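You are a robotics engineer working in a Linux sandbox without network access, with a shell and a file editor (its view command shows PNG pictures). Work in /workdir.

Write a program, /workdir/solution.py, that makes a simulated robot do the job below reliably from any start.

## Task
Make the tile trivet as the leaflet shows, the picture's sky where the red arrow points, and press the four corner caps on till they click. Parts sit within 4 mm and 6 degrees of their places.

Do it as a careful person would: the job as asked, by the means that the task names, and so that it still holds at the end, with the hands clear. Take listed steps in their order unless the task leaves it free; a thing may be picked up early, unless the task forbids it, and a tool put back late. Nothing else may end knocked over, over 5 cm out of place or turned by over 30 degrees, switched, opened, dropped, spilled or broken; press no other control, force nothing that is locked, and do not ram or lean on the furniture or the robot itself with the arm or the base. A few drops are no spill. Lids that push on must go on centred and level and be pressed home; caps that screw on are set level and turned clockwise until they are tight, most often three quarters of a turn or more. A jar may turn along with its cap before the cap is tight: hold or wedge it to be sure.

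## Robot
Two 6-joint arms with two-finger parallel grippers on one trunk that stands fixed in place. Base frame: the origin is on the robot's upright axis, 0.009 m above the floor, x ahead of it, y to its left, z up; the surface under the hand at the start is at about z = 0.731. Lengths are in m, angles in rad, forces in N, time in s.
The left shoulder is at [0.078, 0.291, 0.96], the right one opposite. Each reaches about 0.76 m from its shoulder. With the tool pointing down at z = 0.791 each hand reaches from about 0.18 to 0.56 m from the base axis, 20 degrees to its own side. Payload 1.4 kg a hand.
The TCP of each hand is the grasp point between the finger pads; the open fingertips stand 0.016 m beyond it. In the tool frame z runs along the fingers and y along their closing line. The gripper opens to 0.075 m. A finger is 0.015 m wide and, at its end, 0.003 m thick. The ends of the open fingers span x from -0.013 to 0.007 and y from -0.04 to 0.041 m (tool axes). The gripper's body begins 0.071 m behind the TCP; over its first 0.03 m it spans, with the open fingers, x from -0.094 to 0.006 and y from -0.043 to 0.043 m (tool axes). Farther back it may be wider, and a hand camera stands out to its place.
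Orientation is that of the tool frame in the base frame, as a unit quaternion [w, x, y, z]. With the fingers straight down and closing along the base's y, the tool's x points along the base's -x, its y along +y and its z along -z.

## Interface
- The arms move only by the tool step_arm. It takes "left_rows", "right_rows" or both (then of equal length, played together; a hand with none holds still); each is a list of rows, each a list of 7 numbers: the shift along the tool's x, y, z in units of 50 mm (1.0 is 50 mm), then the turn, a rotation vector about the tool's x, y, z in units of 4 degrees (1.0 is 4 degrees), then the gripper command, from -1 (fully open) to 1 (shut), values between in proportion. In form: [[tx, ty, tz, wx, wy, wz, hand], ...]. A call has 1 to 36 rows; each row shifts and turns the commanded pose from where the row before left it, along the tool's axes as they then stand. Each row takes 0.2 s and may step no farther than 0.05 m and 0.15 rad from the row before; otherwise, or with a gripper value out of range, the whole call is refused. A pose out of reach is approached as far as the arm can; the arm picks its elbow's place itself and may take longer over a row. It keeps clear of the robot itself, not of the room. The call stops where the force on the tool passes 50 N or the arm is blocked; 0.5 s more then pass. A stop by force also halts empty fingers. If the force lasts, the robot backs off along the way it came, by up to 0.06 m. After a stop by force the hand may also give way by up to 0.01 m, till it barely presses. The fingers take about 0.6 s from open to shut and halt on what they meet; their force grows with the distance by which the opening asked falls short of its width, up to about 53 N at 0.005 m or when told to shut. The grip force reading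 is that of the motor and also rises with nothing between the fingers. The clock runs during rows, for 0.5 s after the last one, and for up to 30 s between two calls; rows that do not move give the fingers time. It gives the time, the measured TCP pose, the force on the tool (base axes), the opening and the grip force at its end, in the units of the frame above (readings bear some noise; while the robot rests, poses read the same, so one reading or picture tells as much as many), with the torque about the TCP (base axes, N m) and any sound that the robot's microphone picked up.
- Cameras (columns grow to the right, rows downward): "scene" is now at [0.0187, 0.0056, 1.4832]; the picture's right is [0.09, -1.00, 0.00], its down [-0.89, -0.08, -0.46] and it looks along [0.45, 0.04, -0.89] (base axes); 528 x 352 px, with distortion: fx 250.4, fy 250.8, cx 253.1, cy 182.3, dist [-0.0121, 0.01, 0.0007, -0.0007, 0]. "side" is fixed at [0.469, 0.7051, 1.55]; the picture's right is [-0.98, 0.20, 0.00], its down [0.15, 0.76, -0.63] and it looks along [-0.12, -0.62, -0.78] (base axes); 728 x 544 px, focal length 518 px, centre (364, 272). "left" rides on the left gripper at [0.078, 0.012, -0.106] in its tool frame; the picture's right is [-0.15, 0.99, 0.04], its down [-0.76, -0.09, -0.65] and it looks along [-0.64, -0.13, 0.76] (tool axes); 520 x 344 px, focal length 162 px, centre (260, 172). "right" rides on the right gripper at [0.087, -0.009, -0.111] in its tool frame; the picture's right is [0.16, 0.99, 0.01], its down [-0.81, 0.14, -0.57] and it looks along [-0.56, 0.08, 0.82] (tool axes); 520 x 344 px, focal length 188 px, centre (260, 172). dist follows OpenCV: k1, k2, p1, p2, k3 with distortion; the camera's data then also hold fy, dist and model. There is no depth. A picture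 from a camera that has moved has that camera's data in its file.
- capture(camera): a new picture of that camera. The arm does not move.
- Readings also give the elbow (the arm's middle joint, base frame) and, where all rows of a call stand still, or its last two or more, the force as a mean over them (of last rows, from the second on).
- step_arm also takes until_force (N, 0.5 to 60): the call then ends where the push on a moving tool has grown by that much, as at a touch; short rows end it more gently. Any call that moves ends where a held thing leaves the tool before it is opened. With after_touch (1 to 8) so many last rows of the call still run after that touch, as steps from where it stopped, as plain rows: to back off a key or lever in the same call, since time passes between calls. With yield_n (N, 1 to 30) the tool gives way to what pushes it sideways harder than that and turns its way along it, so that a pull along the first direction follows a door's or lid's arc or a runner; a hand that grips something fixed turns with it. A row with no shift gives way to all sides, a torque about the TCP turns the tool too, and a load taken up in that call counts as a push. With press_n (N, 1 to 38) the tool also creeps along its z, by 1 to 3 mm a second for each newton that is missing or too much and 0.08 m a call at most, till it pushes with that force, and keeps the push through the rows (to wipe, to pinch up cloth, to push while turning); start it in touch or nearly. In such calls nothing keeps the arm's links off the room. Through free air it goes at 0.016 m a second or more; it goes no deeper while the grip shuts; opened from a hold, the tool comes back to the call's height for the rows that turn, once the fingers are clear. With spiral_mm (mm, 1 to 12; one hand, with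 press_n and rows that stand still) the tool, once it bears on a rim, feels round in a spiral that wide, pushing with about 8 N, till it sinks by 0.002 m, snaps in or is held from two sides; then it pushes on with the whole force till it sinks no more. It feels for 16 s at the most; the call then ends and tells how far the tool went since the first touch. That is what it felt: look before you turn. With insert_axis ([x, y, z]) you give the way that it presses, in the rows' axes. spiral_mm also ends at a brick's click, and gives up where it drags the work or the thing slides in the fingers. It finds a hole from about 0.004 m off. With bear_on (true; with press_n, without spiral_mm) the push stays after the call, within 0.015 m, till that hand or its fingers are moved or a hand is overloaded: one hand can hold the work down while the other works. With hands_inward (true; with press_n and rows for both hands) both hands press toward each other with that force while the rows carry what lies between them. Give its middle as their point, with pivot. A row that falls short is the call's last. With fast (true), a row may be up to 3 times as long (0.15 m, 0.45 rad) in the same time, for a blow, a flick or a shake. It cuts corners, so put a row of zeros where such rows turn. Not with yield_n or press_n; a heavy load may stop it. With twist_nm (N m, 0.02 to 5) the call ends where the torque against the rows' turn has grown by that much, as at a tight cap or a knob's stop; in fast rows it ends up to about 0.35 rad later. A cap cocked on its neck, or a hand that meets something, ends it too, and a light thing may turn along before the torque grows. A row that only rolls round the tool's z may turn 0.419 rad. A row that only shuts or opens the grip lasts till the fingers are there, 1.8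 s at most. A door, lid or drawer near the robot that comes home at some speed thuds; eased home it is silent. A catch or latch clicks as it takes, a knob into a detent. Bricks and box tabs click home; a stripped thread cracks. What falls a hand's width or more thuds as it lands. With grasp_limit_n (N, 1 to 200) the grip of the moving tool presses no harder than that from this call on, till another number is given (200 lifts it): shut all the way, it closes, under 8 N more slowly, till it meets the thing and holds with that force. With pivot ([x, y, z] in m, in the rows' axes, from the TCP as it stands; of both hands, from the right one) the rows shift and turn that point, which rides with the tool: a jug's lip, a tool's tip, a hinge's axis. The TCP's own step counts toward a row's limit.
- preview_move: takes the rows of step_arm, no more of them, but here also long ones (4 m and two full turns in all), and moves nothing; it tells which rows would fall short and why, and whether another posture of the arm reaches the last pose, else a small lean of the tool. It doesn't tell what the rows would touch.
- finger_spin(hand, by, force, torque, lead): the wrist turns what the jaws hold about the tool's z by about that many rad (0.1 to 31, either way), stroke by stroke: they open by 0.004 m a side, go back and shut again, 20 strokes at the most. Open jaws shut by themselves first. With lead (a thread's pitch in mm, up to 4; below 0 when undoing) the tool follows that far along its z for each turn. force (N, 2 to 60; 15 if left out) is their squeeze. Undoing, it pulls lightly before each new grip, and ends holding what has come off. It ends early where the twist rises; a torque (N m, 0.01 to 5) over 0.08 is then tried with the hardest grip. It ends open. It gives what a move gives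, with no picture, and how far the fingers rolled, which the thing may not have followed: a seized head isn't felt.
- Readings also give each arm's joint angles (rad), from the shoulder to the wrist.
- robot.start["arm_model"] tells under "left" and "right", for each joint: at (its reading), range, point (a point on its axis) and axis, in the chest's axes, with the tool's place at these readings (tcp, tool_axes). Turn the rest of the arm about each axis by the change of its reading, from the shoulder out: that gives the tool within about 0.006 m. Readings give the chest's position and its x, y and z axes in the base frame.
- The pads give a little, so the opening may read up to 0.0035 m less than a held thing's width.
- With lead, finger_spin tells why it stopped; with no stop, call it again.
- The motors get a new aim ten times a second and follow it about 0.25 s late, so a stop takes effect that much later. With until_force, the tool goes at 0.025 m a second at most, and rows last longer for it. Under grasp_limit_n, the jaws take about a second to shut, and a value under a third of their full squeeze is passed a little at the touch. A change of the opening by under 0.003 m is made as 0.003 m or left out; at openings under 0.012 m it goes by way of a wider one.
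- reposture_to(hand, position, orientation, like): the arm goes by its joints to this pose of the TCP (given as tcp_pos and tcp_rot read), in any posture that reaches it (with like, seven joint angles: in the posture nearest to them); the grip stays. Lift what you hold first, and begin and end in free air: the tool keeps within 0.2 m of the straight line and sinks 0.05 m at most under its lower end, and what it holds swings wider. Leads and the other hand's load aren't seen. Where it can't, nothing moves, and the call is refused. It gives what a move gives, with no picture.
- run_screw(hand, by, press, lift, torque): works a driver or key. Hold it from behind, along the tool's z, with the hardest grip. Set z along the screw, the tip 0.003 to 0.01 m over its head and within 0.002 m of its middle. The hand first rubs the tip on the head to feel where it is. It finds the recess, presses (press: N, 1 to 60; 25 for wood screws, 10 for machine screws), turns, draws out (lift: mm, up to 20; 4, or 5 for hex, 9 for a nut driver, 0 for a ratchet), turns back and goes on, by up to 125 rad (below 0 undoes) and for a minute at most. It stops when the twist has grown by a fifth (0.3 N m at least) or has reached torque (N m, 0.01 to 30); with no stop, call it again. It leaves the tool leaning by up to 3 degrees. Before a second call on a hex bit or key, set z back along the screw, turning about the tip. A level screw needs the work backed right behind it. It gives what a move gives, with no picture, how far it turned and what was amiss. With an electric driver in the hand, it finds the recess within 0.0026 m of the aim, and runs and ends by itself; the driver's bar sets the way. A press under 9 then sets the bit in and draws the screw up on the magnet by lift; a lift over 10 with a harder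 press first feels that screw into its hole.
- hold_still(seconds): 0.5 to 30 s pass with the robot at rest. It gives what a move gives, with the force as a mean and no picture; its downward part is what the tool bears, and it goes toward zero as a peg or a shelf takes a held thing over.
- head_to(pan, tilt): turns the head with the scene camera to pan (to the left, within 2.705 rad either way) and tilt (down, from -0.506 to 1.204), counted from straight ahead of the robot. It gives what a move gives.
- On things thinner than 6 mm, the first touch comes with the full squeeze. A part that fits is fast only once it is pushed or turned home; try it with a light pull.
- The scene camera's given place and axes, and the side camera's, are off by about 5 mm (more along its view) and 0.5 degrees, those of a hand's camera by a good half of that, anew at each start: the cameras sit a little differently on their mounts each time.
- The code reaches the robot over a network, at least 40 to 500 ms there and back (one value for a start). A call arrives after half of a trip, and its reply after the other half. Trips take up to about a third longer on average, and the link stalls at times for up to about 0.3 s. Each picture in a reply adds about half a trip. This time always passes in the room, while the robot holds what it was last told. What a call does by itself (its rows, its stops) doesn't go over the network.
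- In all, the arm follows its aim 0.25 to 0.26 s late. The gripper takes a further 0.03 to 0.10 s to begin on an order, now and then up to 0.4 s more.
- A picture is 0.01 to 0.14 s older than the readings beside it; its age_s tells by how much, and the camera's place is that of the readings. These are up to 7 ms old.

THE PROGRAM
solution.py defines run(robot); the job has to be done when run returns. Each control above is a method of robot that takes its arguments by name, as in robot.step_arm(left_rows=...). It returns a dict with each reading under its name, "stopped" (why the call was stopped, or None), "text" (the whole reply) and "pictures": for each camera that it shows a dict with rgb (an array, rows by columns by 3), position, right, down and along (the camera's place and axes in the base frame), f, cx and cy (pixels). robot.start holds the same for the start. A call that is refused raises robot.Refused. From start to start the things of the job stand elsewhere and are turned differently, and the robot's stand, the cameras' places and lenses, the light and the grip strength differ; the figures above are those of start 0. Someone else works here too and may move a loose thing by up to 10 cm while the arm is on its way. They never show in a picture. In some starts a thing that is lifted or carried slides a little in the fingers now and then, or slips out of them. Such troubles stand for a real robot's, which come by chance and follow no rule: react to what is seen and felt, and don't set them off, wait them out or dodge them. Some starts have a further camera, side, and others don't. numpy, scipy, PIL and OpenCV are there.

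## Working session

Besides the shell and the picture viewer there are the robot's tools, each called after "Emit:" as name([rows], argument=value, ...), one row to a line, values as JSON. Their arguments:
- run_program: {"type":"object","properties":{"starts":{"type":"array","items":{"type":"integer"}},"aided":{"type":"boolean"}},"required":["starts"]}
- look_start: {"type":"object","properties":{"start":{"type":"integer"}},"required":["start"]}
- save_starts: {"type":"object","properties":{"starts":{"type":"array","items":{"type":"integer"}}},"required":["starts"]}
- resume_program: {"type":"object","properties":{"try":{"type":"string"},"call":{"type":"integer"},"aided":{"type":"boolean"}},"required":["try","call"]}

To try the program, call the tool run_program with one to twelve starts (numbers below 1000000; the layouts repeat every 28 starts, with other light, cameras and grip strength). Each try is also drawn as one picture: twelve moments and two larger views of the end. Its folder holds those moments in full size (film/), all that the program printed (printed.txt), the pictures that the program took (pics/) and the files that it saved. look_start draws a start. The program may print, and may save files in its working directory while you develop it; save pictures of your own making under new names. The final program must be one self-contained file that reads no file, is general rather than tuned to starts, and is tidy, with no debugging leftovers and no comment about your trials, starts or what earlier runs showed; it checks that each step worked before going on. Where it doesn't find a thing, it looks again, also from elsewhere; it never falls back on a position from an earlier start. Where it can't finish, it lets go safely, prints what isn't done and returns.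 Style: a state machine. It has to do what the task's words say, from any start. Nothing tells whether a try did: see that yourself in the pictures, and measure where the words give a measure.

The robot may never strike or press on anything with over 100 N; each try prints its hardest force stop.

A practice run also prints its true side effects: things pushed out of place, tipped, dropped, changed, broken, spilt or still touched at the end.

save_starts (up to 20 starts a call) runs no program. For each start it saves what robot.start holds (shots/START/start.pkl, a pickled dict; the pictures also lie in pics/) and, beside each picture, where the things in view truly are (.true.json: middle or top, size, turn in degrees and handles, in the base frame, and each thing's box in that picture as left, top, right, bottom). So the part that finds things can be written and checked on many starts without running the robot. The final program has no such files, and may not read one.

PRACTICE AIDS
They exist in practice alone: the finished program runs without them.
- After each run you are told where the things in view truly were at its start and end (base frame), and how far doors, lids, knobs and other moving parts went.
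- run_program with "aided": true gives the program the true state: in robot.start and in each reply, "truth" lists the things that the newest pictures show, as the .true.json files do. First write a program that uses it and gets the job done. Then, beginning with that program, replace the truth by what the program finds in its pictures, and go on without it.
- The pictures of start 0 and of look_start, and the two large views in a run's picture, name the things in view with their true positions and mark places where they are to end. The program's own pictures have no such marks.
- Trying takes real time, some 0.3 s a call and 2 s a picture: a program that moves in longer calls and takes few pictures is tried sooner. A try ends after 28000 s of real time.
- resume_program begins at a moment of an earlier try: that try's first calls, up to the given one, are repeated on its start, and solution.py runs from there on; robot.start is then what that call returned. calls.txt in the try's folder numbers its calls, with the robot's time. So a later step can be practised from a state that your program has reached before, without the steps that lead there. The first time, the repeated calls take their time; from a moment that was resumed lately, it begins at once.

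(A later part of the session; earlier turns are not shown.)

```bash
cd /workdir && cat src/30*.py src/50*.py
```

```text
# ---------------------------------------------------------------- vision

PLATFORM = MM * np.array(box(174, 455, 775, 855))  # the robot's own, which overhangs the table
# How far a pose may lie from its guess (x, y, z, roll, pitch, yaw).
ON_TABLE = np.array([5 * MM, 5 * MM, 1 * MM, 0.2 * DEG, 0.2 * DEG, 4 * DEG])
IN_HAND = np.array([3 * MM, 1 * MM, 0.7 * MM, 0.2 * DEG, 1 * DEG, 0.5 * DEG])
BRASS_TONES = np.array([[1.68, 0.44, 1.0], [1.56, 0.52, 0.75]])  # shining and dull
OUTLINE_ONLY = np.array([1, 1, 0.06, 0.5, 0.1, 0.02])  # a cap's outline tells little but x and y


def tones(rgb):
    """Brightness and two colour contrasts, in which exposure and colour cast are offsets."""
    mix = np.array([[0.2, 1.0, 0.5], [0.2, -1.0, 0.5], [0.2, 0.0, -1.0]], np.float32)
    return np.log(np.asarray(rgb, np.float32) + 25) @ mix


def shaded(eye, points, boxes):
    """Which points have one of the boxes between them and the eye."""
    steps = (boxes - points[:, None, None]) / (eye - points + 1e-12)[:, None, None]
    enter, leave = steps.min(2).max(-1), steps.max(2).min(-1)
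    return ((enter < leave) & (leave > 0) & (enter < 1)).any(1)


class View:
    """A picture without lens distortion, and the pose of its camera."""

    def __init__(self, picture, pose):
        self.pose = pose
        self.focal = picture["f"]
        self.centre = np.array([picture["cx"], picture["cy"]]) - 0.5
        self.rgb = np.asarray(picture["rgb"], np.float32)
        if picture.get("dist") is not None:
            plain = np.array([[self.focal, 0, self.centre[0]], [0, self.focal, self.centre[1]],
                              [0, 0, 1]])
            lens = plain.copy()
            lens[1, 1] = picture["fy"]
            maps = cv2.initUndistortRectifyMap(lens, np.asarray(picture["dist"]), None, plain,
                                               self.rgb.shape[1::-1], cv2.CV_32FC1)
            self.rgb = cv2.remap(self.rgb, *maps, cv2.INTER_CUBIC).clip(0, 255)
        self.clear = np.pad(np.ones(np.subtract(self.rgb.shape[:2], 6), np.uint8), 3)
        self.blank(np.c_[tuple(combinations(*np.linspace(*PLATFORM, 25).T))])

    def pixels(self, points):
        local = carried(inverse(self.pose), points)
        return local[..., :2] / np.maximum(local[..., 2:], 1e-3) * self.focal + self.centre

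    def at_height(self, point, height):
        """Where the line of sight to a point passes a height."""
        sight = point - origin(self.pose)
        return point + sight * (height - point[2]) / sight[2]

    def blank(self, points):
        """Leaves out what lies behind the hull of these points."""
        ahead = points[carried(inverse(self.pose), points)[:, 2] > 0.01]
        if len(ahead):
            cv2.fillConvexPoly(self.clear, cv2.convexHull(np.int32(self.pixels(ahead).round())), 0)

    def without(self, shape, pose):
        """The same view with a thing left out."""
        view = copy.copy(self)
        view.clear = self.clear.copy()
        for corners in grown(shape.boxes, MM):
            view.blank(carried(pose, np.c_[tuple(combinations(*corners.T))]))
        return view

    def shows(self, points):
        spots = self.pixels(points).astype(np.float32)
        seen = cv2.remap(self.clear, spots.reshape(-1, spots.shape[-2], 2), None, cv2.INTER_NEAREST)
        return seen.reshape(spots.shape[:-1]) > 0

    def colours(self, spots):
        return cv2.remap(self.rgb, spots.astype(np.float32), None, cv2.INTER_LINEAR,
                         borderMode=cv2.BORDER_REPLICATE)

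    def from_above(self, plane, xs, ys):
        """The picture laid onto a plane (columns along its x), and which cells it covers."""
        points = carried(plane, np.dstack(np.meshgrid(xs, ys, 0.0)))
        return self.colours(self.pixels(points)), self.shows(points)

    def likeness(self, shape, pose, reach, turns, cell):
        """How well the shape's top matches on a grid of places round a pose, at its best turn.

        Returns the places, their scores (1 is perfect) and their turns, in the pose's frame.
        """
        half = int(shape.radius / cell) + 1
        xs, ys = (cell * np.arange(-n, n + 1) for n in half + np.int32(np.ones(2) * reach / cell))
        rgb, seen = self.from_above(pose @ shift(z=shape.face), xs, ys)
        picture = tones(cv2.GaussianBlur(rgb, (0, 0), 0.6))
        seen = np.float32(seen)[..., None]
        picture *= seen

        def total(layers, kernel):
            return cv2.filter2D(layers, -1, kernel)[half:-half, half:-half]

        scores = []
        for turn in turns:
            pattern, weight = shape.pattern(turn, cell, half)
            weighted = pattern * weight[..., None]
            power = (weighted * pattern).sum(2)
            sums = total(np.dstack([picture, (picture ** 2).sum(2), seen]), weight)
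            mine, area = sums[..., :3], sums[..., 4] + 1e-3
            its = np.dstack([total(seen, layer) for layer in cv2.split(weighted)])
            common = cv2.matchTemplate(picture, weighted, cv2.TM_CCORR) - (mine * its).sum(2) / area
            my_energy = sums[..., 3] - (mine ** 2).sum(2) / area
            its_energy = total(seen, power) - (its ** 2).sum(2) / area
            scores.append(2 * common / (my_energy + 0.7 * its_energy + 0.3 * power.sum()))
        places = np.dstack(np.meshgrid(xs[half:-half], ys[half:-half], 0.0))
        return (places.reshape(-1, 3), np.max(scores, 0).ravel(),
                np.asarray(turns)[np.argmax(scores, 0)].ravel())

    def search(self, shape, pose, reach, turns, cell):
        """The best match near a pose, and its score."""
        places, scores, turns = self.likeness(shape, pose, reach, turns, cell)
        best = scores.argmax()
        return pose @ level(*places[best], turns[best]), scores[best]

    def brass_on(self, shape, guess):
        """The spot where the board looks more like a cap than like itself, and how plainly so."""
        pose, _ = self.measure(shape, guess)
        xs, ys = (np.arange(-half, half + 1) * shape.unit for half in shape.middle)
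        points = np.dstack(np.meshgrid(xs, ys, shape.face)).reshape(-1, 3)
        eye, caps = origin(inverse(pose) @ self.pose), shape.boxes[shape.boxes[:, 0, 2] > 0.01]
        rgb, seen = self.from_above(pose @ shift(z=shape.face), xs, ys)
        seen &= ~shaded(eye, points, grown(caps, 3 * MM)).reshape(seen.shape)
        rgb *= np.median(shape.look[seen] / (rgb[seen] + 1), 0)
        picture, expected = (np.minimum(tones(cv2.GaussianBlur(image, (0, 0), 1.2)), [9, 9, 1.1]) * [0.6, 2, 1]
                             for image in (rgb, shape.look))
        unexpected = np.min([length(picture - np.roll(expected, slip, (0, 1)))
                             for slip in zip(*combinations([-2, 0, 2], [-2, 0, 2]))], 0)
        unlike_brass = length(picture[:, :, None] - BRASS_TONES).min(2)
        scores = cv2.GaussianBlur(np.tanh(8 * (unexpected - unlike_brass)) * seen, (0, 0), 4.5)
        return carried(pose, points)[scores.argmax()], scores.max()

    def coverage(self, bodies):
        """How well the outline of each set of points covers the brass thing near it, at best."""
        spots = self.pixels(bodies)
        size = int(np.ptp(spots, axis=1).max()) + 8
        window = tones(cv2.getRectSubPix(self.rgb, (2 * size, 2 * size), spots.mean((0, 1))))
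        window -= np.median(window, (0, 1))
        brass = np.tanh(10 * (window[..., 2] - 0.3 * np.minimum(window[..., 0], 0) - 0.3))
        fits = []
        for outline_ in spots - spots.mean(1, keepdims=True) + size / 2:
            mask = np.zeros((size, size), np.float32)
            cv2.fillConvexPoly(mask, cv2.convexHull(np.int32(16 * outline_)), 1, shift=4)
            fits.append(cv2.matchTemplate(brass, mask, cv2.TM_CCORR).max())
        return np.array(fits) / max(brass[brass > 0].sum(), 0.2 * size ** 2)

    def visible_edges(self, shape, pose, others=()):
        """The edge samples in sight; others are (shape, pose) pairs that may hide some."""
        edges = shape.edges_from(origin(inverse(pose) @ self.pose))
        points = carried(pose, edges[:, :3])
        visible = self.shows(points)
        for other, place in others:
            visible &= ~shaded(origin(inverse(place) @ self.pose),
                               carried(inverse(place), points), grown(other.boxes, 1.5 * MM))
        return edges[visible]

    def project(self, pose, edges):
        """The pixel of each edge sample and the direction across the edge there."""
        spots = self.pixels(carried(pose, edges[:, :3]))
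        along = self.pixels(carried(pose, edges[:, :3] + 1e-4 * edges[:, 3:6])) - spots
        return spots, along[..., ::-1] * [1, -1] / length(along)[..., None]

    def choose(self, shape, poses):
        """Of poses close together, the one whose edges lie on the strongest contrasts."""
        edges = self.visible_edges(shape, poses[len(poses) // 2])
        if not len(edges):
            return poses[len(poses) // 2]
        spots, normals = self.project(poses, edges)
        one, other = (np.sqrt(self.colours(spots + side * normals) + 25) for side in (-1, 1))
        return poses[np.tanh(length(one - other) / 2).sum(1).argmax()]

    def trace(self, pose, edges, radius):
        """Looks across each edge sample for the edge; gives pixels, normals and what was found."""
        spots, normals = self.project(pose, edges)
        offsets = np.arange(-radius - 3, radius + 3.1, 0.5)
        profile = np.sqrt(self.colours(spots[:, None] + offsets[:, None] * normals[:, None]) + 25)
        step = length(ndimage.gaussian_filter1d(profile, 1.4, 1, order=1))
        line = 3 * ndimage.gaussian_filter1d(profile.mean(2), 1.4, 1, order=2, truncate=6)
        strength, offsets = np.where(edges[:, 6:] > 0, line, step)[:, 5:-5], offsets[6:-6]
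        before, here, after = strength[:, :-2], strength[:, 1:-1], strength[:, 2:]
        peaks = (here > before) & (here >= after) & (here > 0.08)
        merit = peaks * np.sqrt(np.abs(here)) * np.exp(-(offsets / radius) ** 2)
        pick = np.arange(len(edges)), merit.argmax(1)
        bend = np.minimum(before - 2 * here + after, -1e-9)
        found = offsets[pick[1]] + (0.25 * (before - after) / bend)[pick].clip(-0.25, 0.25)
        return spots + found[:, None] * normals, normals, peaks[pick]

    def fit(self, shape, guess, spread, others=(), radii=(2, 1.5)):
        """Moves the shape's edges onto the picture's, keeping near the guess by its spread.

        Returns the pose and the share of the visible edges that agree with it.
        """
        pose, stiffness = guess, np.asarray(spread) ** -2.0
        for radius in radii:
            edges = self.visible_edges(shape, pose, others)
            if len(edges) < 6:
                return guess, 0.0
            spots, normals, found = self.trace(pose, edges, radius)
            for _ in range(5):
                relative = inverse(self.pose) @ pose
                local = carried(relative, edges[:, :3])
                miss = ((spots - self.pixels(carried(pose, edges[:, :3]))) * normals).sum(1)
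                slope = np.c_[normals, -(normals * local[:, :2]).sum(1) / local[:, 2]]
                slope = self.focal / local[:, 2:] * slope @ relative[:3, :3]
                slope = np.c_[slope, np.cross(edges[:, :3], slope)]
                weighted = slope.T * found / (1 + (4 * miss / radius) ** 2) / 0.5
                pose = pose @ from_twist(np.linalg.solve(
                    weighted @ slope + np.diag(stiffness),
                    weighted @ miss - stiffness * between(guess, pose)))
        return pose, np.sum(found & (np.abs(miss) < 0.7)) / max(len(edges), 0.12 * len(shape.edges))

    def measure(self, shape, guess, others=(), spread=ON_TABLE):
        """The pose of a thing that lies within some millimetres of the guess, and how well it fits."""
        along, across = {"board": (9, 9), "rail": (9, 3), "tile": (3, 3), "cap": (12, 12)}[shape.kind]
        x, y, turn = combinations(*(MM * np.arange(-n, n + 1, 1 if n < 9 else 1.5) for n in (along, across)),
                                  np.arange(-2, 3) * 1.2 * MM / max(shape.size[0], 0.05))
        return self.fit(shape, self.choose(shape, guess @ level(x, y, 0, turn)),
                        spread * (OUTLINE_ONLY if shape.kind == "cap" else 1), others,
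                        (3, 2, 2) if shape.kind == "board" else (2, 1.5))


def camera_pose(picture):
    pose = shift(*picture["position"])
    axes = np.column_stack([picture["right"], picture["down"], picture["along"]])
    pose[:3, :3] = Rotation.from_matrix(axes).as_matrix()
    return pose
# ---------------------------------------------------------------- the table and what is on it

TABLE_HEIGHT = 0.735  # roughly; the calibration finds it
CELL = 2 * MM
MAP_X, MAP_Y = np.arange(0, 1.0, CELL), np.arange(-0.9, 0.9, CELL)
COLUMNS = MM * np.array([box(55, 55, 850, 990, 60, y) for y in (-300, 300)])
ALL_TURNS = {"board": np.arange(0, 360, 10) * DEG, "tile": np.arange(0, 360, 15) * DEG,
             "rail": np.arange(-90, 90, 3) * DEG, "cap": np.zeros(1)}
SMALL_TURNS = {"board": np.arange(-12, 13, 2) * DEG, "tile": np.arange(-15, 16, 3) * DEG,
               "rail": np.arange(-5, 6) * DEG, "cap": np.zeros(1)}
WIDE_TURNS = np.arange(-40, 41, 4) * DEG
FAIR_LIKENESS, GOOD_LIKENESS = 0.5, 0.68


class Part:
    """A piece of the kit: where it lies, and its slot on the board once it is built in."""

    def __init__(self, name, shape):
        self.name, self.shape = name, shape
        self.pose = self.slot = None
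        self.sighting, self.score = None, 0.0  # where, and how well, the scene camera saw it


def map_cells(points):
    """Index of the map cell under each point."""
    return (np.clip(np.round((points[..., 1] - MAP_Y[0]) / CELL), 0, len(MAP_Y) - 1).astype(int),
            np.clip(np.round((points[..., 0] - MAP_X[0]) / CELL), 0, len(MAP_X) - 1).astype(int))


def depth_inside(mask):
    return CELL * cv2.distanceTransform(mask.astype(np.uint8), cv2.DIST_L2, 5)


def footprint(pose, corners):
    """The four corners of a box's base, in map pixels."""
    (x0, y0, _), (x1, y1, _) = corners
    rows, columns = map_cells(carried(pose, np.array([[x0, y0, 0], [x1, y0, 0],
                                                      [x1, y1, 0], [x0, y1, 0]])))
    return np.int32(np.c_[columns, rows])


class Table:
    """What is known of the table top: its height, its free area and the kit's parts."""

    def __init__(self, arms, scale, board_pose):
        self.arms, self.unit = arms, scale * MM
        self.height = board_pose[2, 3] - BOARD_HEIGHT * self.unit
        self.board = Part("board", board_shape(scale))
        self.board.pose = board_pose
        self.parts = [Part(f"tile {column + 1} of row {row + 1}", tile_shape(scale, row, column))
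                      for row in range(3) for column in range(4)]
        for name, shape, count in (("short rail", rail_shape(scale, False), 2),
                                   ("long rail", rail_shape(scale, True), 2),
                                   ("cap", cap_shape(scale), 4)):
            self.parts += [Part(name, shape) for _ in range(count)]
        self.bare = self.top = self.fixtures = self.walls = self.earlier = self.changed = None
        self.false_finds = []
        self.vain_tries = []  # tool poses at which the present step met a setback

    def loose(self):
        return [part for part in self.parts if part.slot is None and part.pose is not None]

    def built(self):
        return [part for part in self.parts if part.slot is not None]

    def missing(self):
        return [part for part in self.parts if part.slot is None and part.pose is None]

    def lying_in(self, area):
        return [part for part in self.loose()
                if area[map_cells(carried(part.pose, part.shape.underside))].any()]

    def on_table(self, part):
        return part.pose[2, 3] < self.height + 4 * MM

    def camouflaged(self, part):
        """Whether it is a cap on the board, which only spot_on_board can make out."""
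        return part.name == "cap" and not self.on_table(part)

    def look_of(self, part):
        return part.shape if self.on_table(part) else part.shape.trimmed()

    def view_for(self, shape, view):
        """The view in which to seek a part on the table; much of the trivet looks like a cap."""
        return view.without(self.board.shape, self.board.pose) if shape.kind == "cap" else view

    def solids(self, without=None):
        """Shape and pose of the board, as far as it is built, and of the loose parts."""
        return [(part.shape, part.pose) for part in [self.board] + self.loose() if part is not without]

    def laid_flat(self, view):
        rgb, seen = view.from_above(shift(z=self.height), MAP_X, MAP_Y)
        return tones(cv2.GaussianBlur(rgb, (0, 0), 1.5)), seen

    def find_surface(self, view):
        """Maps the bare table: the even surface that surrounds the board."""
        picture, seen = self.laid_flat(view)
        around = self.area([self.board], 0.08) & ~self.area([self.board], 0.02) & seen
        alike = (np.abs(picture - np.median(picture[around], 0)) < [0.3, 0.07, 0.1]).all(2)
        contrast = length(cv2.morphologyEx(picture, cv2.MORPH_GRADIENT, np.ones((3, 3))))
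        patches = ndimage.label(depth_inside(seen & alike & (contrast < 0.04)) > 4 * MM)[0]
        touching = np.flatnonzero(np.bincount(patches[around & (patches > 0)]) > 50)
        span = np.zeros(patches.shape, np.uint8)
        core = np.isin(patches, touching).astype(np.uint8)
        cv2.fillConvexPoly(span, cv2.convexHull(cv2.findNonZero(core)), 1)
        near = MAP_X < self.board.pose[0, 3] + 0.1
        self.bare = depth_inside(~((core > 0) | (patches > 0) & (span > 0) & near)) < 0.01

    def find_fixtures(self):
        """Maps what is neither table nor kit; behind the table's near edge it may stand tall."""
        self.bare |= self.area([self.board] + [part for part in self.loose() if part.score > GOOD_LIKENESS], 0.015)
        self.top = depth_inside(depth_inside(~(self.bare | self.area(self.loose(), 0.015))) < 0.018) > 0.018
        behind = ~self.top & np.maximum.accumulate(self.top, 1)
        self.fixtures = np.minimum(2 * depth_inside(behind), 0.3)
        self.walls = depth_inside(depth_inside(~behind) < 0.025)
        for corners in grown(np.array([PLATFORM, *COLUMNS]), 5 * MM):
            cv2.fillConvexPoly(self.fixtures, footprint(shift(), corners), corners[1, 2] - self.height)

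    @staticmethod
    def area(parts, margin, moves=(shift(),)):
        """The map cells under these parts, after each of the moves."""
        mask = np.zeros((len(MAP_Y), len(MAP_X)), np.uint8)
        for part in parts:
            for move in moves:
                bulk = grown(np.outer([-1, 1], part.shape.size), margin)
                cv2.fillConvexPoly(mask, footprint(move @ part.pose, bulk), 1)
        return mask > 0

    def heights(self, without, widest_skirt):
        """Height of the kit above the table, each thing with a 45 degree skirt as a margin."""
        layers = []
        for shape, pose in self.solids(without):
            for corners in shape.boxes:
                top = pose[2, 3] + corners[1, 2] - self.height
                layers += [(top - skirt, footprint(pose, grown(corners, skirt)))
                           for skirt in np.arange(0, min(top, widest_skirt + MM), CELL)]
        heights = np.zeros_like(self.fixtures)
        for height, corners in sorted(layers, key=lambda layer: layer[0]):
            cv2.fillConvexPoly(heights, corners, height)
        return heights

    def relief(self, without=None):
        """Height of all that the hands have to keep clear of."""
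        return np.maximum(self.heights(without, 0.01), self.fixtures)

    def rests(self, part):
        """The ways in which a part may lie near its place: flat, or leaning on what is under it."""
        points, near, heights = part.shape.underside, [0, -0.01, 0.01], self.heights(part, 0)
        planes = [UP * heights[map_cells(origin(part.pose))]] + [
            linprog(UP, -(points + UP), -ground, bounds=(None, None)).x
            for ground in heights[map_cells(carried(shift(*combinations(near, near)) @ part.pose, 0.85 * points))]]
        return [flat(part.pose, self.height + z) @ spin(Y, -x) @ spin(X, y)
                for x, y, z in dict.fromkeys(map(tuple, np.round(planes, 3))) if np.hypot(x, y) < 0.4]

    def review(self, view, undisturbed):
        """Follows the board and the loose parts in a new scene picture; forgets what is gone."""
        board = self.board
        guess, _ = view.search(board.shape, board.pose, 0.14, WIDE_TURNS, 5 * MM)
        board.pose, _ = view.measure(board.shape, guess, spread=ON_TABLE * [1, 1, 1e-3, 1e-3, 1e-3, 1])
        for part in self.built():
            part.pose = board.pose @ part.slot
        for part in self.loose():
            if view.shows(carried(part.pose, part.shape.underside)).mean() > 0.8 and not self.camouflaged(part):
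                undisturbed &= self.follow(self.view_for(part.shape, view), part)
        picture, seen = self.laid_flat(view)
        picture -= np.median(picture[seen & self.bare], 0)
        if undisturbed or self.earlier is None:
            self.earlier = picture
        self.changed = cv2.blur(length(picture - self.earlier), (7, 7)) > 0.12

    def follow(self, view, part):
        """Looks for a part where it was, and tells whether it is still about there."""
        before = part.pose if part.sighting is None else part.sighting
        pose, score = view.search(self.look_of(part), before, 0.021, SMALL_TURNS[part.shape.kind], 3 * MM)
        if score < part.score - 0.12:
            part.pose = None
        elif score > FAIR_LIKENESS and length(origin(pose) - origin(before)) > 0.018:
            part.pose = part.sighting = pose
        elif score > FAIR_LIKENESS and part.sighting is None:
            part.sighting = pose
        part.score = max(part.score, score - 0.03)
        return part.pose is not None

    def doubt(self, part):
        """Forgets where a part lies, and is slower to find it there again."""
        self.false_finds.append((part.shape, origin(part.pose)))
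        part.pose = part.sighting = None

    def identify_tile(self, view, part):
        """Checks in a close picture which tile lies there, and which way up."""
        turns = np.add.outer(np.arange(0, 360, 90), [-8, 0, 8]).ravel() * DEG
        found = {tile: view.search(tile.shape, part.pose, 0.021, turns, 3 * MM) for tile in self.parts
                 if tile.shape.kind == "tile" and tile.slot is None}
        tile = max(found, key=lambda other: found[other][1] + 0.02 * (other is part))
        pose, score = found[tile]
        if score > GOOD_LIKENESS and (tile is not part or abs(between(part.pose, pose)[5]) > 45 * DEG):
            part.pose = part.sighting = None
            tile.pose, tile.sighting, tile.score = pose, None, FAIR_LIKENESS
            raise Setback(f"the {part.name} looks different from close by")

    def identify_rail(self, view, part):
        """Checks in a close picture that a rail is as long as thought; if not, forgets them all."""
        rails, shares = [rail for rail in self.parts if rail.shape.kind == "rail" and rail.slot is None], {}
        for shape in {rail.shape for rail in rails}:
            guess, _ = view.search(shape, part.pose, (0.03, 0.004), SMALL_TURNS["rail"], 3 * MM)
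            _, shares[shape] = view.measure(shape, guess)
        if max(shares.values()) > max(shares[part.shape], view.measure(part.shape, part.pose)[1]) + 0.08:
            self.doubt(part)
            for rail in rails:
                rail.pose = rail.sighting = None
            raise Setback(f"the {part.name} looks different from close by")

    def spot_on_board(self, view, cap):
        """Looks for a loose cap on the board, in a hand camera's picture."""
        spot, score = view.brass_on(self.board.shape, self.board.pose)
        rail_top = self.board.pose[2, 3] + RAIL_HEIGHT * self.unit
        under = map_cells(view.at_height(spot, rail_top + 7 * MM))
        floor = min(self.height + self.heights(cap, 0)[under], rail_top)
        cap.pose = shift(*view.at_height(spot, floor + 7 * MM)[:2], floor) if score > 0.22 else None

    def discover(self, views, least):
        """Looks all over the table for the missing parts, and for better matches of the doubtful ones."""
        sought = self.missing() + [part for part in self.loose() if part.score < least - 0.1]
        self.match(views, [part for part in sought if part.shape.kind != "cap"], least, 0.09, 0.35)
        self.match(views, [part for part in sought if part.shape.kind == "cap"], least, 0.05, 0.8)
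        for part in sought:
            if part.pose is None and part.sighting is not None:
                self.look_under(part)
        self.find_fixtures()

    def look_under(self, part):
        """Takes a vanished part to be where it was, if another has come to lie there."""
        part.pose, part.score = part.sighting, 0.0
        covers = [other for other in self.lying_in(self.area([part], -3 * MM)) if other is not part]
        for other in covers:
            other.pose = flat(other.pose, part.pose[2, 3] + 0.6 * part.shape.size[2])
        if not covers:
            part.pose = None

    def match(self, views, missing, least, window, least_table):
        """Gives the parts the best matches that have enough table in a window round them.

        On the board, it only takes places where the picture has changed.
        """
        middle = shift(0.47, -0.05, self.height)
        known = (self.bare | self.area([self.board] + self.loose(), 0.012)
                 | np.outer(np.abs(MAP_Y) < PLATFORM[1, 1], MAP_X < 0.225))
        table = cv2.blur(np.float32(known), (int(window / CELL),) * 2)
        board = self.area([self.board], 6 * MM)
        ways, scores, turns = {}, {}, {}
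        for shape in {part.shape for part in missing}:
            looks = [shape] + [shape.trimmed()] * bool((board & self.changed).any())
            ways[shape] = [(self.view_for(shape, view), look) for look in looks for view in views]
            places, scores[shape], turns[shape] = map(np.array, zip(*(
                view.likeness(look, middle, (0.35, 0.75), ALL_TURNS[shape.kind], 4 * MM) for view, look in ways[shape])))
            points = carried(middle, places[0])
            cells = map_cells(points)
            scores[shape][len(views):] *= board[cells]
            scores[shape] -= np.maximum(least_table - table[cells], 0)
            for doubted, spot in self.false_finds:
                scores[shape] -= 0.15 * (doubted is shape) * (length(points - spot) < 0.03)
            lookalikes = [part for part in self.built() if part.shape.kind == shape.kind == "rail"]
            scores[shape] -= (self.area(lookalikes, 6 * MM) | board & ~(self.changed & (shape.kind != "cap")))[cells]
        while missing:
            vacant = ~self.area(self.loose(), 6 * MM)[cells]
            # Long rails go first, since most of one also matches a short rail.
            part = max(missing, key=lambda other: (scores[other.shape] * vacant).max()
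                       + 0.1 * (other.name == "long rail"))
            missing.remove(part)
            shape = part.shape
            which, best = np.unravel_index((scores[shape] * vacant).argmax(), scores[shape].shape)
            view, look = ways[shape][which]
            guess = self.rested(shape, level(*points[best], turns[shape][which, best]), view)
            pose, score = view.search(look, guess, 0.004, SMALL_TURNS[shape.kind], 3 * MM)
            if min(score, scores[shape][which, best] + 0.1) > least:
                part.pose = part.sighting = pose
                part.score = FAIR_LIKENESS if which % len(views) else score

    def rested(self, shape, pose, view):
        """Moves a part up along the line of sight, onto the board under it."""
        boxes = grown(self.board.shape.boxes, 2 * MM)
        for height in np.array([RAIL_HEIGHT, TILE_HEIGHT, 0]) * self.unit + self.board.pose[2, 3]:
            higher = level(*view.at_height(origin(pose), height), heading(pose))
            points = carried(inverse(self.board.pose) @ higher, shape.underside)[:, None]
            if ((points > boxes[:, 0]) & (points < boxes[:, 1])).all(2).any(1).mean() > 0.5:
                return higher
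        return pose


def find_board(view, shape, height):
    """The bare board's pose anywhere in the scene picture; its height follows from its size."""
    guess, score = view.search(shape, shift(0.47, 0, height), (0.28, 0.55), ALL_TURNS["board"], 6 * MM)
    pose, share = view.fit(shape, guess, [0.02, 0.02, 0.08, 1e-4, 1e-4, 0.1], radii=(6, 4, 3, 2, 2))
    if score < FAIR_LIKENESS or share < 0.4:
        raise Setback("the board is not in view")
    return pose
```

```bash
cd /workdir && cat src/70*.py src/75*.py
```

```text
# ---------------------------------------------------------------- handling

HEAD_TILT = 1.05
DRAG_FORCE = {"rail": 3.0, "tile": 3.0, "cap": 1.0}


class Handler:
    """Moves the arms over the table, and handles the loose parts."""

    def __init__(self, robot):
        self.robot = robot
        self.arms = [Arm(robot, side) for side in SHOULDERS]
        self.arm = self.arms[0]  # the one at work
        self.table = None
        self.pan, self.scene_error = None, shift()

    def travel(self, arm, goal):
        """Takes the hand to the goal, round what may be tall and over all else."""
        table, path = self.table, arm.route(goal, 0)
        if table:
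            points = hand_points(max(arm.width, arm.opening))
            if arm.load:
                points = np.r_[points, carried(arm.hold, arm.load.shape.underside)]
            paths = np.array([arm.route(goal, pull) for pull in np.linspace(0, 0.2, 6)])
            points = carried(paths, points)
            depth = table.walls[map_cells(points)].max(2)
            best = (np.maximum(depth.max(1) - depth[0, [0, -1]].max(), 4 * MM)
                    + 0.1 * (~arm.reaches(paths[:, 15:-15], -0.05)).mean(1)).argmin()
            ground = table.relief(arm.load)[map_cells(points[best])] + table.height
            lift = (ground + 0.01 - points[best, ..., 2]).max(1).clip(0, 0.12)
            path = raised(paths[best], ndimage.uniform_filter1d(ndimage.maximum_filter1d(lift, 25), 13))
        arm.follow(np.r_[straight(arm.pose, path[0]), path, straight(path[-1], goal)], 0.04)
        arm.settle(goal, 6 * MM, most_strain=0.05)

    def park(self, arm):
        outward = np.sign(SHOULDERS[arm.side][1])
        aside = hand_at(level(0.2, 0.56 * outward, 0.96, 1.1 * outward))
        if length(origin(aside) - origin(arm.pose)) > 0.03:
            self.travel(arm, aside)

    def call(self, arm, goal):
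        """Brings an arm to the goal with the other one out of the way."""
        self.park(next(other for other in self.arms if other is not arm))
        self.arm = arm
        self.travel(arm, goal)

    def overview(self, pan=0.0):
        """The scene camera's picture with both arms out of the way."""
        for arm in sorted(self.arms, key=lambda arm: -abs(arm.pose[1, 3])):
            self.park(arm)
        if pan != self.pan:
            self.robot.head_to(pan=pan, tilt=HEAD_TILT)
            self.pan = pan
        picture = self.robot.capture(camera="scene")["pictures"]["scene"]
        return View(picture, camera_pose(picture) @ self.scene_error)

    def locate(self, view, part, reach, least):
        """Measures a loose part in a hand camera's picture."""
        table, shape, finds = self.table, part.shape, []
        if table.camouflaged(part):
            table.spot_on_board(view, part)
        else:
            view = table.view_for(shape, view)
            for rest in table.rests(part):
                guess, score = view.search(table.look_of(part), rest, reach + abs(rest - part.pose)[2, 3],
                                           SMALL_TURNS[shape.kind], 1.5 * MM)
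                pose, share = view.measure(shape, guess, table.solids(part))
                finds.append(((score + share) * (min(score, share) > 0.3) - 0.08 * bool(finds), pose))
            merit, pose = max(finds, key=lambda find: find[0])
            if merit < least - 0.15 * (shape.kind == "cap"):
                table.doubt(part)
            else:
                part.pose = pose
        if part.pose is None:
            raise Setback(f"the {part.name} is not where it was seen")

    def approach(self, move, opening):
        """Brings the hand just above its grasp on a loose part, steering by eye."""
        _, arm, part, grasp, _ = move
        arm.opening = opening
        self.call(arm, raised(part.pose @ grasp, HOVER))
        view = arm.look()
        if part.shape.kind == "tile" and self.table.on_table(part):
            self.table.identify_tile(view, part)
        self.locate(view, part, 0.025, 1.1)
        if part.shape.kind == "rail" and self.table.on_table(part):
            self.table.identify_rail(view, part)
        for attempt in range(5):
            if not arm.reaches(part.pose @ grasp, 0.01):
                break
            arm.go(raised(part.pose @ grasp, part.shape.size[2] + 5 * MM))
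            self.locate(arm.look(), part, 0.01, 0.9)
            if length((origin(part.pose @ grasp) - origin(arm.pose))[:2]) < (2 + 0.4 * attempt) * MM:
                return
        raise Setback(f"the hand does not get over the {part.name}")

    def touch_down(self, depth):
        """Lowers the hand until it rests lightly on something, about this far below."""
        arm = self.arm
        arm.nudge(-UP * (depth + 2 * MM))
        for _ in range(8):
            before = arm.pose[2, 3]
            arm.nudge(-UP * 2 * MM)
            if before - arm.pose[2, 3] < 0.5 * MM:
                return
        raise Setback("found nothing to rest on")

    def rise(self, height):
        self.arm.settle(raised(self.arm.pose, height), 5 * MM, most_strain=0.15)

    def let_go(self, room=6 * MM):
        arm = self.arm
        arm.grip(arm.width + room)
        arm.load = arm.hold = None
        self.rise(0.025)

    def pick(self, move):
        _, arm, part, grasp, _ = move
        self.approach(move, opening_for(part.shape))
        arm.settle(part.pose @ grasp, 1.2 * MM)
        arm.grip(0)
        if not part.shape.thinnest - 4 * MM < arm.width < 2 * part.shape.size[1] + 2 * MM:
            raise Setback(f"the fingers missed the {part.name}")
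        along, _, deep = origin(inverse(arm.pose) @ part.pose) - origin(inverse(grasp))
        arm.load, arm.hold = part, shift(along, 0, deep) @ inverse(grasp)
        part.sighting, part.score = None, FAIR_LIKENESS
        arm.go(raised(arm.pose, 0.02))
        self.check_hold(arm.look())

    def check_hold(self, view):
        """Measures how the part sits in the fingers."""
        arm, shape = self.arm, self.arm.load.shape
        if not arm.holds():
            raise Setback(f"the {arm.load.name} slipped out")
        turn, spread = np.arctan2(-arm.hold[1, 0], arm.hold[1, 1]), IN_HAND * OUTLINE_ONLY
        if shape.kind != "cap":
            turn, spread = np.round(turn / (90 * DEG)) * 90 * DEG, IN_HAND
        slides = shift(*combinations(np.arange(-12, 13) * MM, [-MM, 0, MM]))
        slides = slides[length(origin(slides)) < shape.size[0] / 3]
        held = arm.hold @ spin(Z, turn)
        still, slid = (view.fit(shape, guess, spread)
                       for guess in (arm.pose @ held, view.choose(shape, arm.pose @ slides @ held)))
        pose, share = slid if slid[1] > still[1] + 0.03 else still
        if share > 0.4:
            arm.hold = inverse(arm.pose) @ pose @ spin(Z, -turn)
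        elif shape.kind != "cap":  # a dark cap hardly stands out from the fingers
            raise Setback(f"the {arm.load.name} has shifted in the fingers")

    def put_down(self, goal):
        """Sets the held part on the table."""
        arm, part = self.arm, self.arm.load
        self.travel(arm, raised(goal @ inverse(arm.hold), HOVER))
        if not arm.holds():
            raise Setback(f"the {part.name} slipped out")
        arm.go(raised(goal @ inverse(arm.hold), 4 * MM))
        height = (arm.pose @ arm.hold - goal)[2, 3]
        if height > 9 * MM and len(self.table.vain_tries) < 4:
            raise Setback(f"something lies under the {part.name}")
        self.touch_down(min(height, 4 * MM))
        part.pose = flat(arm.pose @ arm.hold, self.table.height)
        self.let_go(0.02 if part.name == "cap" else JAW_ROOM)

    def cap_top(self, part):
        """The way that a loose cap's top points, from two low views; zero if these do not tell."""
        (radius, _, height), (arm, hands) = part.shape.size, low_views(self.table, part)
        attitudes = spin(Z, np.r_[0, 0, COMPASS]) @ spin(Y, np.r_[0, np.pi, 0 * COMPASS + np.pi / 2])
        bodies = carried(attitudes, part.shape.edges[:, :3] - UP * height / 2)
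        bodies = np.concatenate([scale * bodies for scale in (0.85, 0.92, 1, 1.08)])
        arm.opening, fits = 0, np.zeros(len(attitudes))
        for hand in hands:
            self.call(arm, raised(hand, HOVER))
            arm.settle(hand, 3 * MM)
            fits += arm.look().coverage(bodies + origin(part.pose) + UP * radius).reshape(4, -1).max(0)
            self.rise(HOVER)
        return attitudes[fits.argmax(), :3, 2] * (fits.max() > 0.8)

    def drag(self, move):
        """Slides a part along with the shut fingers bearing on it."""
        _, arm, part, touch, goal = move
        way = origin(goal) - origin(part.pose)
        self.approach(move, 0)
        arm.settle(raised(part.pose @ touch, 8 * MM), 2 * MM)
        arm.go(part.pose @ touch)
        self.table.vain_tries.append(arm.pose)  # should the part stay where it is
        arm.press(DRAG_FORCE[part.shape.kind])
        arm.nudge(way * (1 + 4 * MM / length(way)))
        arm.press(0)
        part.pose = flat(shift(*way) @ part.pose, goal[2, 3])
        part.sighting, part.score = None, GOOD_LIKENESS
        self.rise(0.03)
# ---------------------------------------------------------------- building

MOST_PECKS = 20
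PROBE_HEIGHT, PROBE_GIVE = 0.012, 1.7 * MM


class Builder(Handler):
    """Fits the parts to the board."""

    def sight_board(self, view):
        """The board's pose as the working arm's camera sees it now."""
        arm, board = self.arm, self.table.board
        others = [(arm.load.shape, arm.pose @ arm.hold)] if arm.load else []
        pose, share = view.measure(board.shape, board.pose, others)
        for enough, *scope in (0.78, 0.03, SMALL_TURNS["board"], 2 * MM), (0.5, 0.14, WIDE_TURNS, 4 * MM):
            if share < enough:
                guess, _ = view.search(board.shape, board.pose, *scope)
                pose, share = max((pose, share), view.measure(board.shape, guess, others),
                                  key=lambda found: found[1])
        moved = length(origin(pose) - origin(board.pose))
        if share >= 0.5:
            board.pose = flat(pose, board.pose[2, 3])
        if share < 0.5 or moved > 0.04:
            raise Setback("the board is not where it was")
        return pose

    def hand_to(self, arm, hand, opening):
        """Lowers the empty hand to a pose on the board; returns that pose in the base frame."""
        arm.opening = opening
        self.call(arm, raised(self.table.board.pose @ hand, 0.022))
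        hand = self.sight_board(arm.look()) @ hand
        arm.settle(raised(hand, 0.014), 2.5 * MM)
        arm.settle(hand, 1.4 * MM)
        return hand

    def fingers_to(self, spot, turns=(0, 180), pressing=False):
        """Brings the handier arm's shut fingers to a spot on the board, a flat side toward its y."""
        turn, tilt, roll = combinations(np.array(turns) * DEG, BUILD_TILTS, np.array([-10, 0, 10]) * DEG)
        hands = hand_at(spot @ spin(Z, turn) @ shift(z=7 * MM * np.abs(np.sin(tilt))), tilt, roll)
        poses = self.table.board.pose @ hands
        costs = np.array([effort(self.table, self.table.fixtures, arm, poses, 0)
                          + 0.2 * length(arm.joints_for(poses) - arm.joints) + 2 * (arm is not self.arm)
                          + (tilt / 0.3) ** 2 + (roll / 0.12) ** 2 + pressing * pressing_cost(arm, poses)
                          for arm in self.arms])
        if np.isinf(costs.min()):
            raise Setback("the board is out of reach")
        which, best = np.unravel_index(costs.argmin(), costs.shape)
        return self.hand_to(self.arms[which], hands[best], 0)

    def probe(self, above):
        """Presses down from a pose just above a face; returns how much higher that is than thought."""
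        self.arm.nudge(-2 * PROBE_HEIGHT * UP)
        gap = PROBE_HEIGHT + PROBE_GIVE - (above - self.arm.pose)[2, 3]
        self.rise(0.025)
        return gap

    def gauge(self, arm):
        """Sets the fingertips on the bare board, to learn how far they stand out."""
        x, y, turn, tilt = combinations([-0.06, 0, 0.06], [-0.04, 0, 0.04], np.arange(0, 360, 30) * DEG,
                                        BUILD_TILTS)
        hands = hand_at(level(x, y, PROBE_HEIGHT + 7 * MM * np.abs(np.sin(tilt)), turn), tilt)
        cost = effort(self.table, self.table.relief(), arm, self.table.board.pose @ hands, 0) + (tilt / 0.2) ** 2
        if cost.min() < AWKWARD_GRASP:
            gap = self.probe(self.hand_to(arm, hands[cost.argmin()], 0))
            arm.overhang = np.clip(arm.overhang + 0.9 * gap, -8 * MM, 8 * MM)

    def tow(self, move):
        """Pulls the board along the table by one of its pegs."""
        arm = move.arm
        self.hand_to(arm, move.grasp, 0.02)
        arm.grip(0)
        if not 2 * MM < arm.width < 0.01:
            raise Setback("the fingers missed the peg")
        goal = move.goal @ move.grasp
        strain = arm.settle(raised(goal, arm.pose[2, 3] - goal[2, 3]), 5 * MM, most_strain=0.1)
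        arm.nudge(-0.8 * strain, 0.01)
        self.let_go(0.025)

    def align(self, goal, tolerance):
        """Steers the held part to a pose over the board by eye; returns the board's pose."""
        arm = self.arm
        for attempt in range(10):
            view = arm.look()
            self.check_hold(view)
            board = self.sight_board(view)
            if self.miss(board @ goal) < tolerance * (1 + 0.15 * attempt):
                return board
            self.steer(board @ goal, tolerance, (1, 0.8) if attempt < 3 else (0.6, 0.5, 0.5, 0.5))
        raise Setback(f"the {arm.load.name} does not come to rest over its place")

    def steer(self, place, tolerance, gains):
        """Brings the held part to a place by the arm's readings; a stretched arm needs low gains."""
        arm = self.arm
        for gain in gains:
            if self.miss(place) > tolerance:
                arm.go(arm.pose @ from_twist(gain * between(arm.pose, place @ inverse(arm.hold))))

    def offset(self, place):
        """How far the two ends of the held part are from a place, in its axes."""
        ends = np.outer([-1, 1], [self.arm.load.shape.size[0], 0, 0])
        return carried(inverse(place) @ self.arm.pose @ self.arm.hold, ends) - ends

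    def miss(self, place):
        return length(self.offset(place) * [1, 1, 0.4]).max()

    def release(self, slot):
        """Lets go of the held part on the board."""
        self.arm.load.pose = flat(self.arm.pose @ self.arm.hold, (self.table.board.pose @ slot)[2, 3])
        self.let_go()

    def thread(self, slot):
        """Lowers the held rail onto its pegs; returns its slot's pose in the base frame."""
        arm = self.arm
        peg_top = PEG_HEIGHT * self.table.unit - arm.load.shape.boxes[-1, 0, 2]
        for _ in range(4):
            place = self.align(raised(slot, peg_top + 4 * MM), 0.9 * MM) @ slot
            arm.nudge(-UP * 0.015, 0.004)
            for radius in 4 * MM, 7 * MM, 10 * MM, 13 * MM:
                if self.offset(place)[:, 2].max() > peg_top - 5 * MM:
                    arm.stir(radius)
            if self.offset(place)[:, 2].max() < peg_top - 5 * MM:
                return place
            arm.nudge(UP * 0.014)
        raise Setback("the rail does not go onto its pegs")

    def fit_rail(self, part, slot):
        """Threads a rail onto its two pegs, presses it down and feels that it is."""
        place = self.thread(slot)
        tiled = any(other.shape.kind == "tile" for other in self.table.built())
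        self.touch_down(max(self.offset(place)[:, 2].mean() - tiled * TILE_HEIGHT * self.table.unit, 0))
        self.release(slot)
        for along in 0, 0.7, -0.7, 0:
            top = slot @ shift(*part.shape.size * [along, 0, 1])
            gap = self.probe(self.fingers_to(raised(top, PROBE_HEIGHT), range(0, 360, 30)))
            if along == 0 and abs(gap) < 3.3 * MM:
                return
        raise Setback("the rail does not go all the way down")

    def push_tile(self, slot, turn, way):
        """Pushes a tile home along its y, turned by turn, from this far out."""
        spot = slot @ spin(Z, turn) @ shift(0, -TILE_WIDTH / 2 * self.table.unit - way - 0.011, 3 * MM)
        self.fingers_to(spot)
        direction = (self.table.board.pose @ spot)[:3, 1]
        self.arm.nudge(direction * (way + 0.014))
        self.arm.nudge(-direction * 0.011)
        self.rise(0.025)

    def misplacement(self, view, board, part, slot):
        """How far a tile lies from its slot (x, y and turn), and how sure that is."""
        whole, place = self.table.board.shape, board @ slot
        guess, score = view.search(whole.joined(part.shape, slot).excerpt(part.shape, slot), place,
                                   0.015, SMALL_TURNS["tile"], 1.5 * MM)
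        pose, share = view.measure(part.shape, guess)
        return between(place, pose if share > 0.7 else guess)[[0, 1, 5]], score

    def true_up(self, part, slot):
        """Looks at a tile on the board and pushes it until it sits in its slot."""
        for tolerance in np.array([1.8, 2.2, 2.6, 3, 3.5]) * MM:
            view = self.arm.look()
            (x, y, turn), score = self.misplacement(view, self.sight_board(view), part, slot)
            if score < FAIR_LIKENESS:
                break
            if max(abs(x), abs(y), abs(turn) * 0.04) < tolerance:
                return
            if x > tolerance and slot[0, 3] < TILE_WIDTH * self.table.unit:
                self.push_tile(slot @ shift(0, y), np.pi / 2, x)
            else:
                self.push_tile(slot, 0, max(-y, 0) + 2 * MM)
        raise Setback(f"the {part.name} is not in its place")

    def slide_in(self, start, way):
        """Slides a row's last tile up along the right rail, past its neighbour's corner."""
        arm, right, up = self.arm, start[:3, 0], start[:3, 1]
        for sideways in np.array([9, -4, -2, -2, 6, 4]) * MM:
            arm.nudge(right * sideways)
            arm.nudge(up * 0.02)
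            if self.offset(start)[:, 1].mean() > 0.012:
                arm.nudge(up * (way - 0.02))
                return
            arm.nudge(-up * 0.02)
        raise Setback("the row's last tile does not go in")

    def lay_tile(self, part, slot):
        """Sets a tile against its neighbour or rail, short of its place, and pushes it home."""
        column, start = round(slot[0, 3] / (TILE_WIDTH * self.table.unit) + 1.5), entry(part.shape, slot)
        self.align(raised(start, 0.019), 2 * MM)
        board = self.align(raised(start, 2.5 * MM), 1.3 * MM)
        if column == 3:
            self.slide_in(board @ start, (slot - start)[1, 3] - LAST_PUSH)
        else:
            self.arm.nudge(board[:3, 0] * -9 * MM)
        self.touch_down(1 * MM)
        _, y, height = self.offset(board @ slot).mean(0)
        if height > 5 * MM:
            raise Setback(f"the {part.name} rests on something")
        self.release(slot)
        self.push_tile(slot, 0, -y)
        if column == 2:
            self.push_tile(slot, np.pi / 2, 0)
        self.true_up(part, slot)

    def peck(self, slot):
        """Dabs the held cap down where its peg most likely is, until it drops over it."""
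        arm, hover, on_top = self.arm, shift(z=0.012), 6.5 * MM
        grid = np.arange(-4.5, 5, 0.5) * MM
        spots = np.c_[tuple(combinations(grid, grid))]
        chance = 1 / (1 + (length(spots) / (3 * MM)) ** 2) ** 2
        for attempt in range(MOST_PECKS):
            if attempt % 4 == 0:
                place = self.align(slot @ hover, 1.5 * MM) @ slot
            aim = place @ shift(*spots[chance.argmax()])
            self.steer(aim @ hover, 0.9 * MM, (1, 0.8, 0.6, 0.6))
            arm.go(raised(aim, 2 * MM) @ inverse(arm.hold), 0.004)
            chance *= 1 - 0.8 * np.exp(-(length(spots - self.offset(place).mean(0)[:2]) / (1.8 * MM)) ** 2)
            arm.press(4)
            x, y, height = self.offset(place).mean(0)
            if arm.clicked or height < on_top - 3.5 * MM and np.hypot(x, y) < 6 * MM and arm.holds():
                return
            on_top = np.clip(height, on_top, 0.01)
            arm.press(0)
            arm.nudge(origin(hover))
        raise Setback("the cap does not go onto its peg")

    def press_cap(self, part, slot):
        """Sets a cap on its peg and presses it, at last from on top, until it clicks."""
        self.arm.clicked = False
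        self.peck(slot)
        clicked = self.arm.press_home()
        self.release(slot)
        for _ in range(2):
            if not clicked:
                self.fingers_to(raised(slot, part.shape.size[2] + 4 * MM), range(0, 360, 30), pressing=True)
                self.arm.clicked = False
                clicked = self.arm.press_home()
                self.rise(0.025)
        if not clicked:
            raise Setback("the cap does not click")
```

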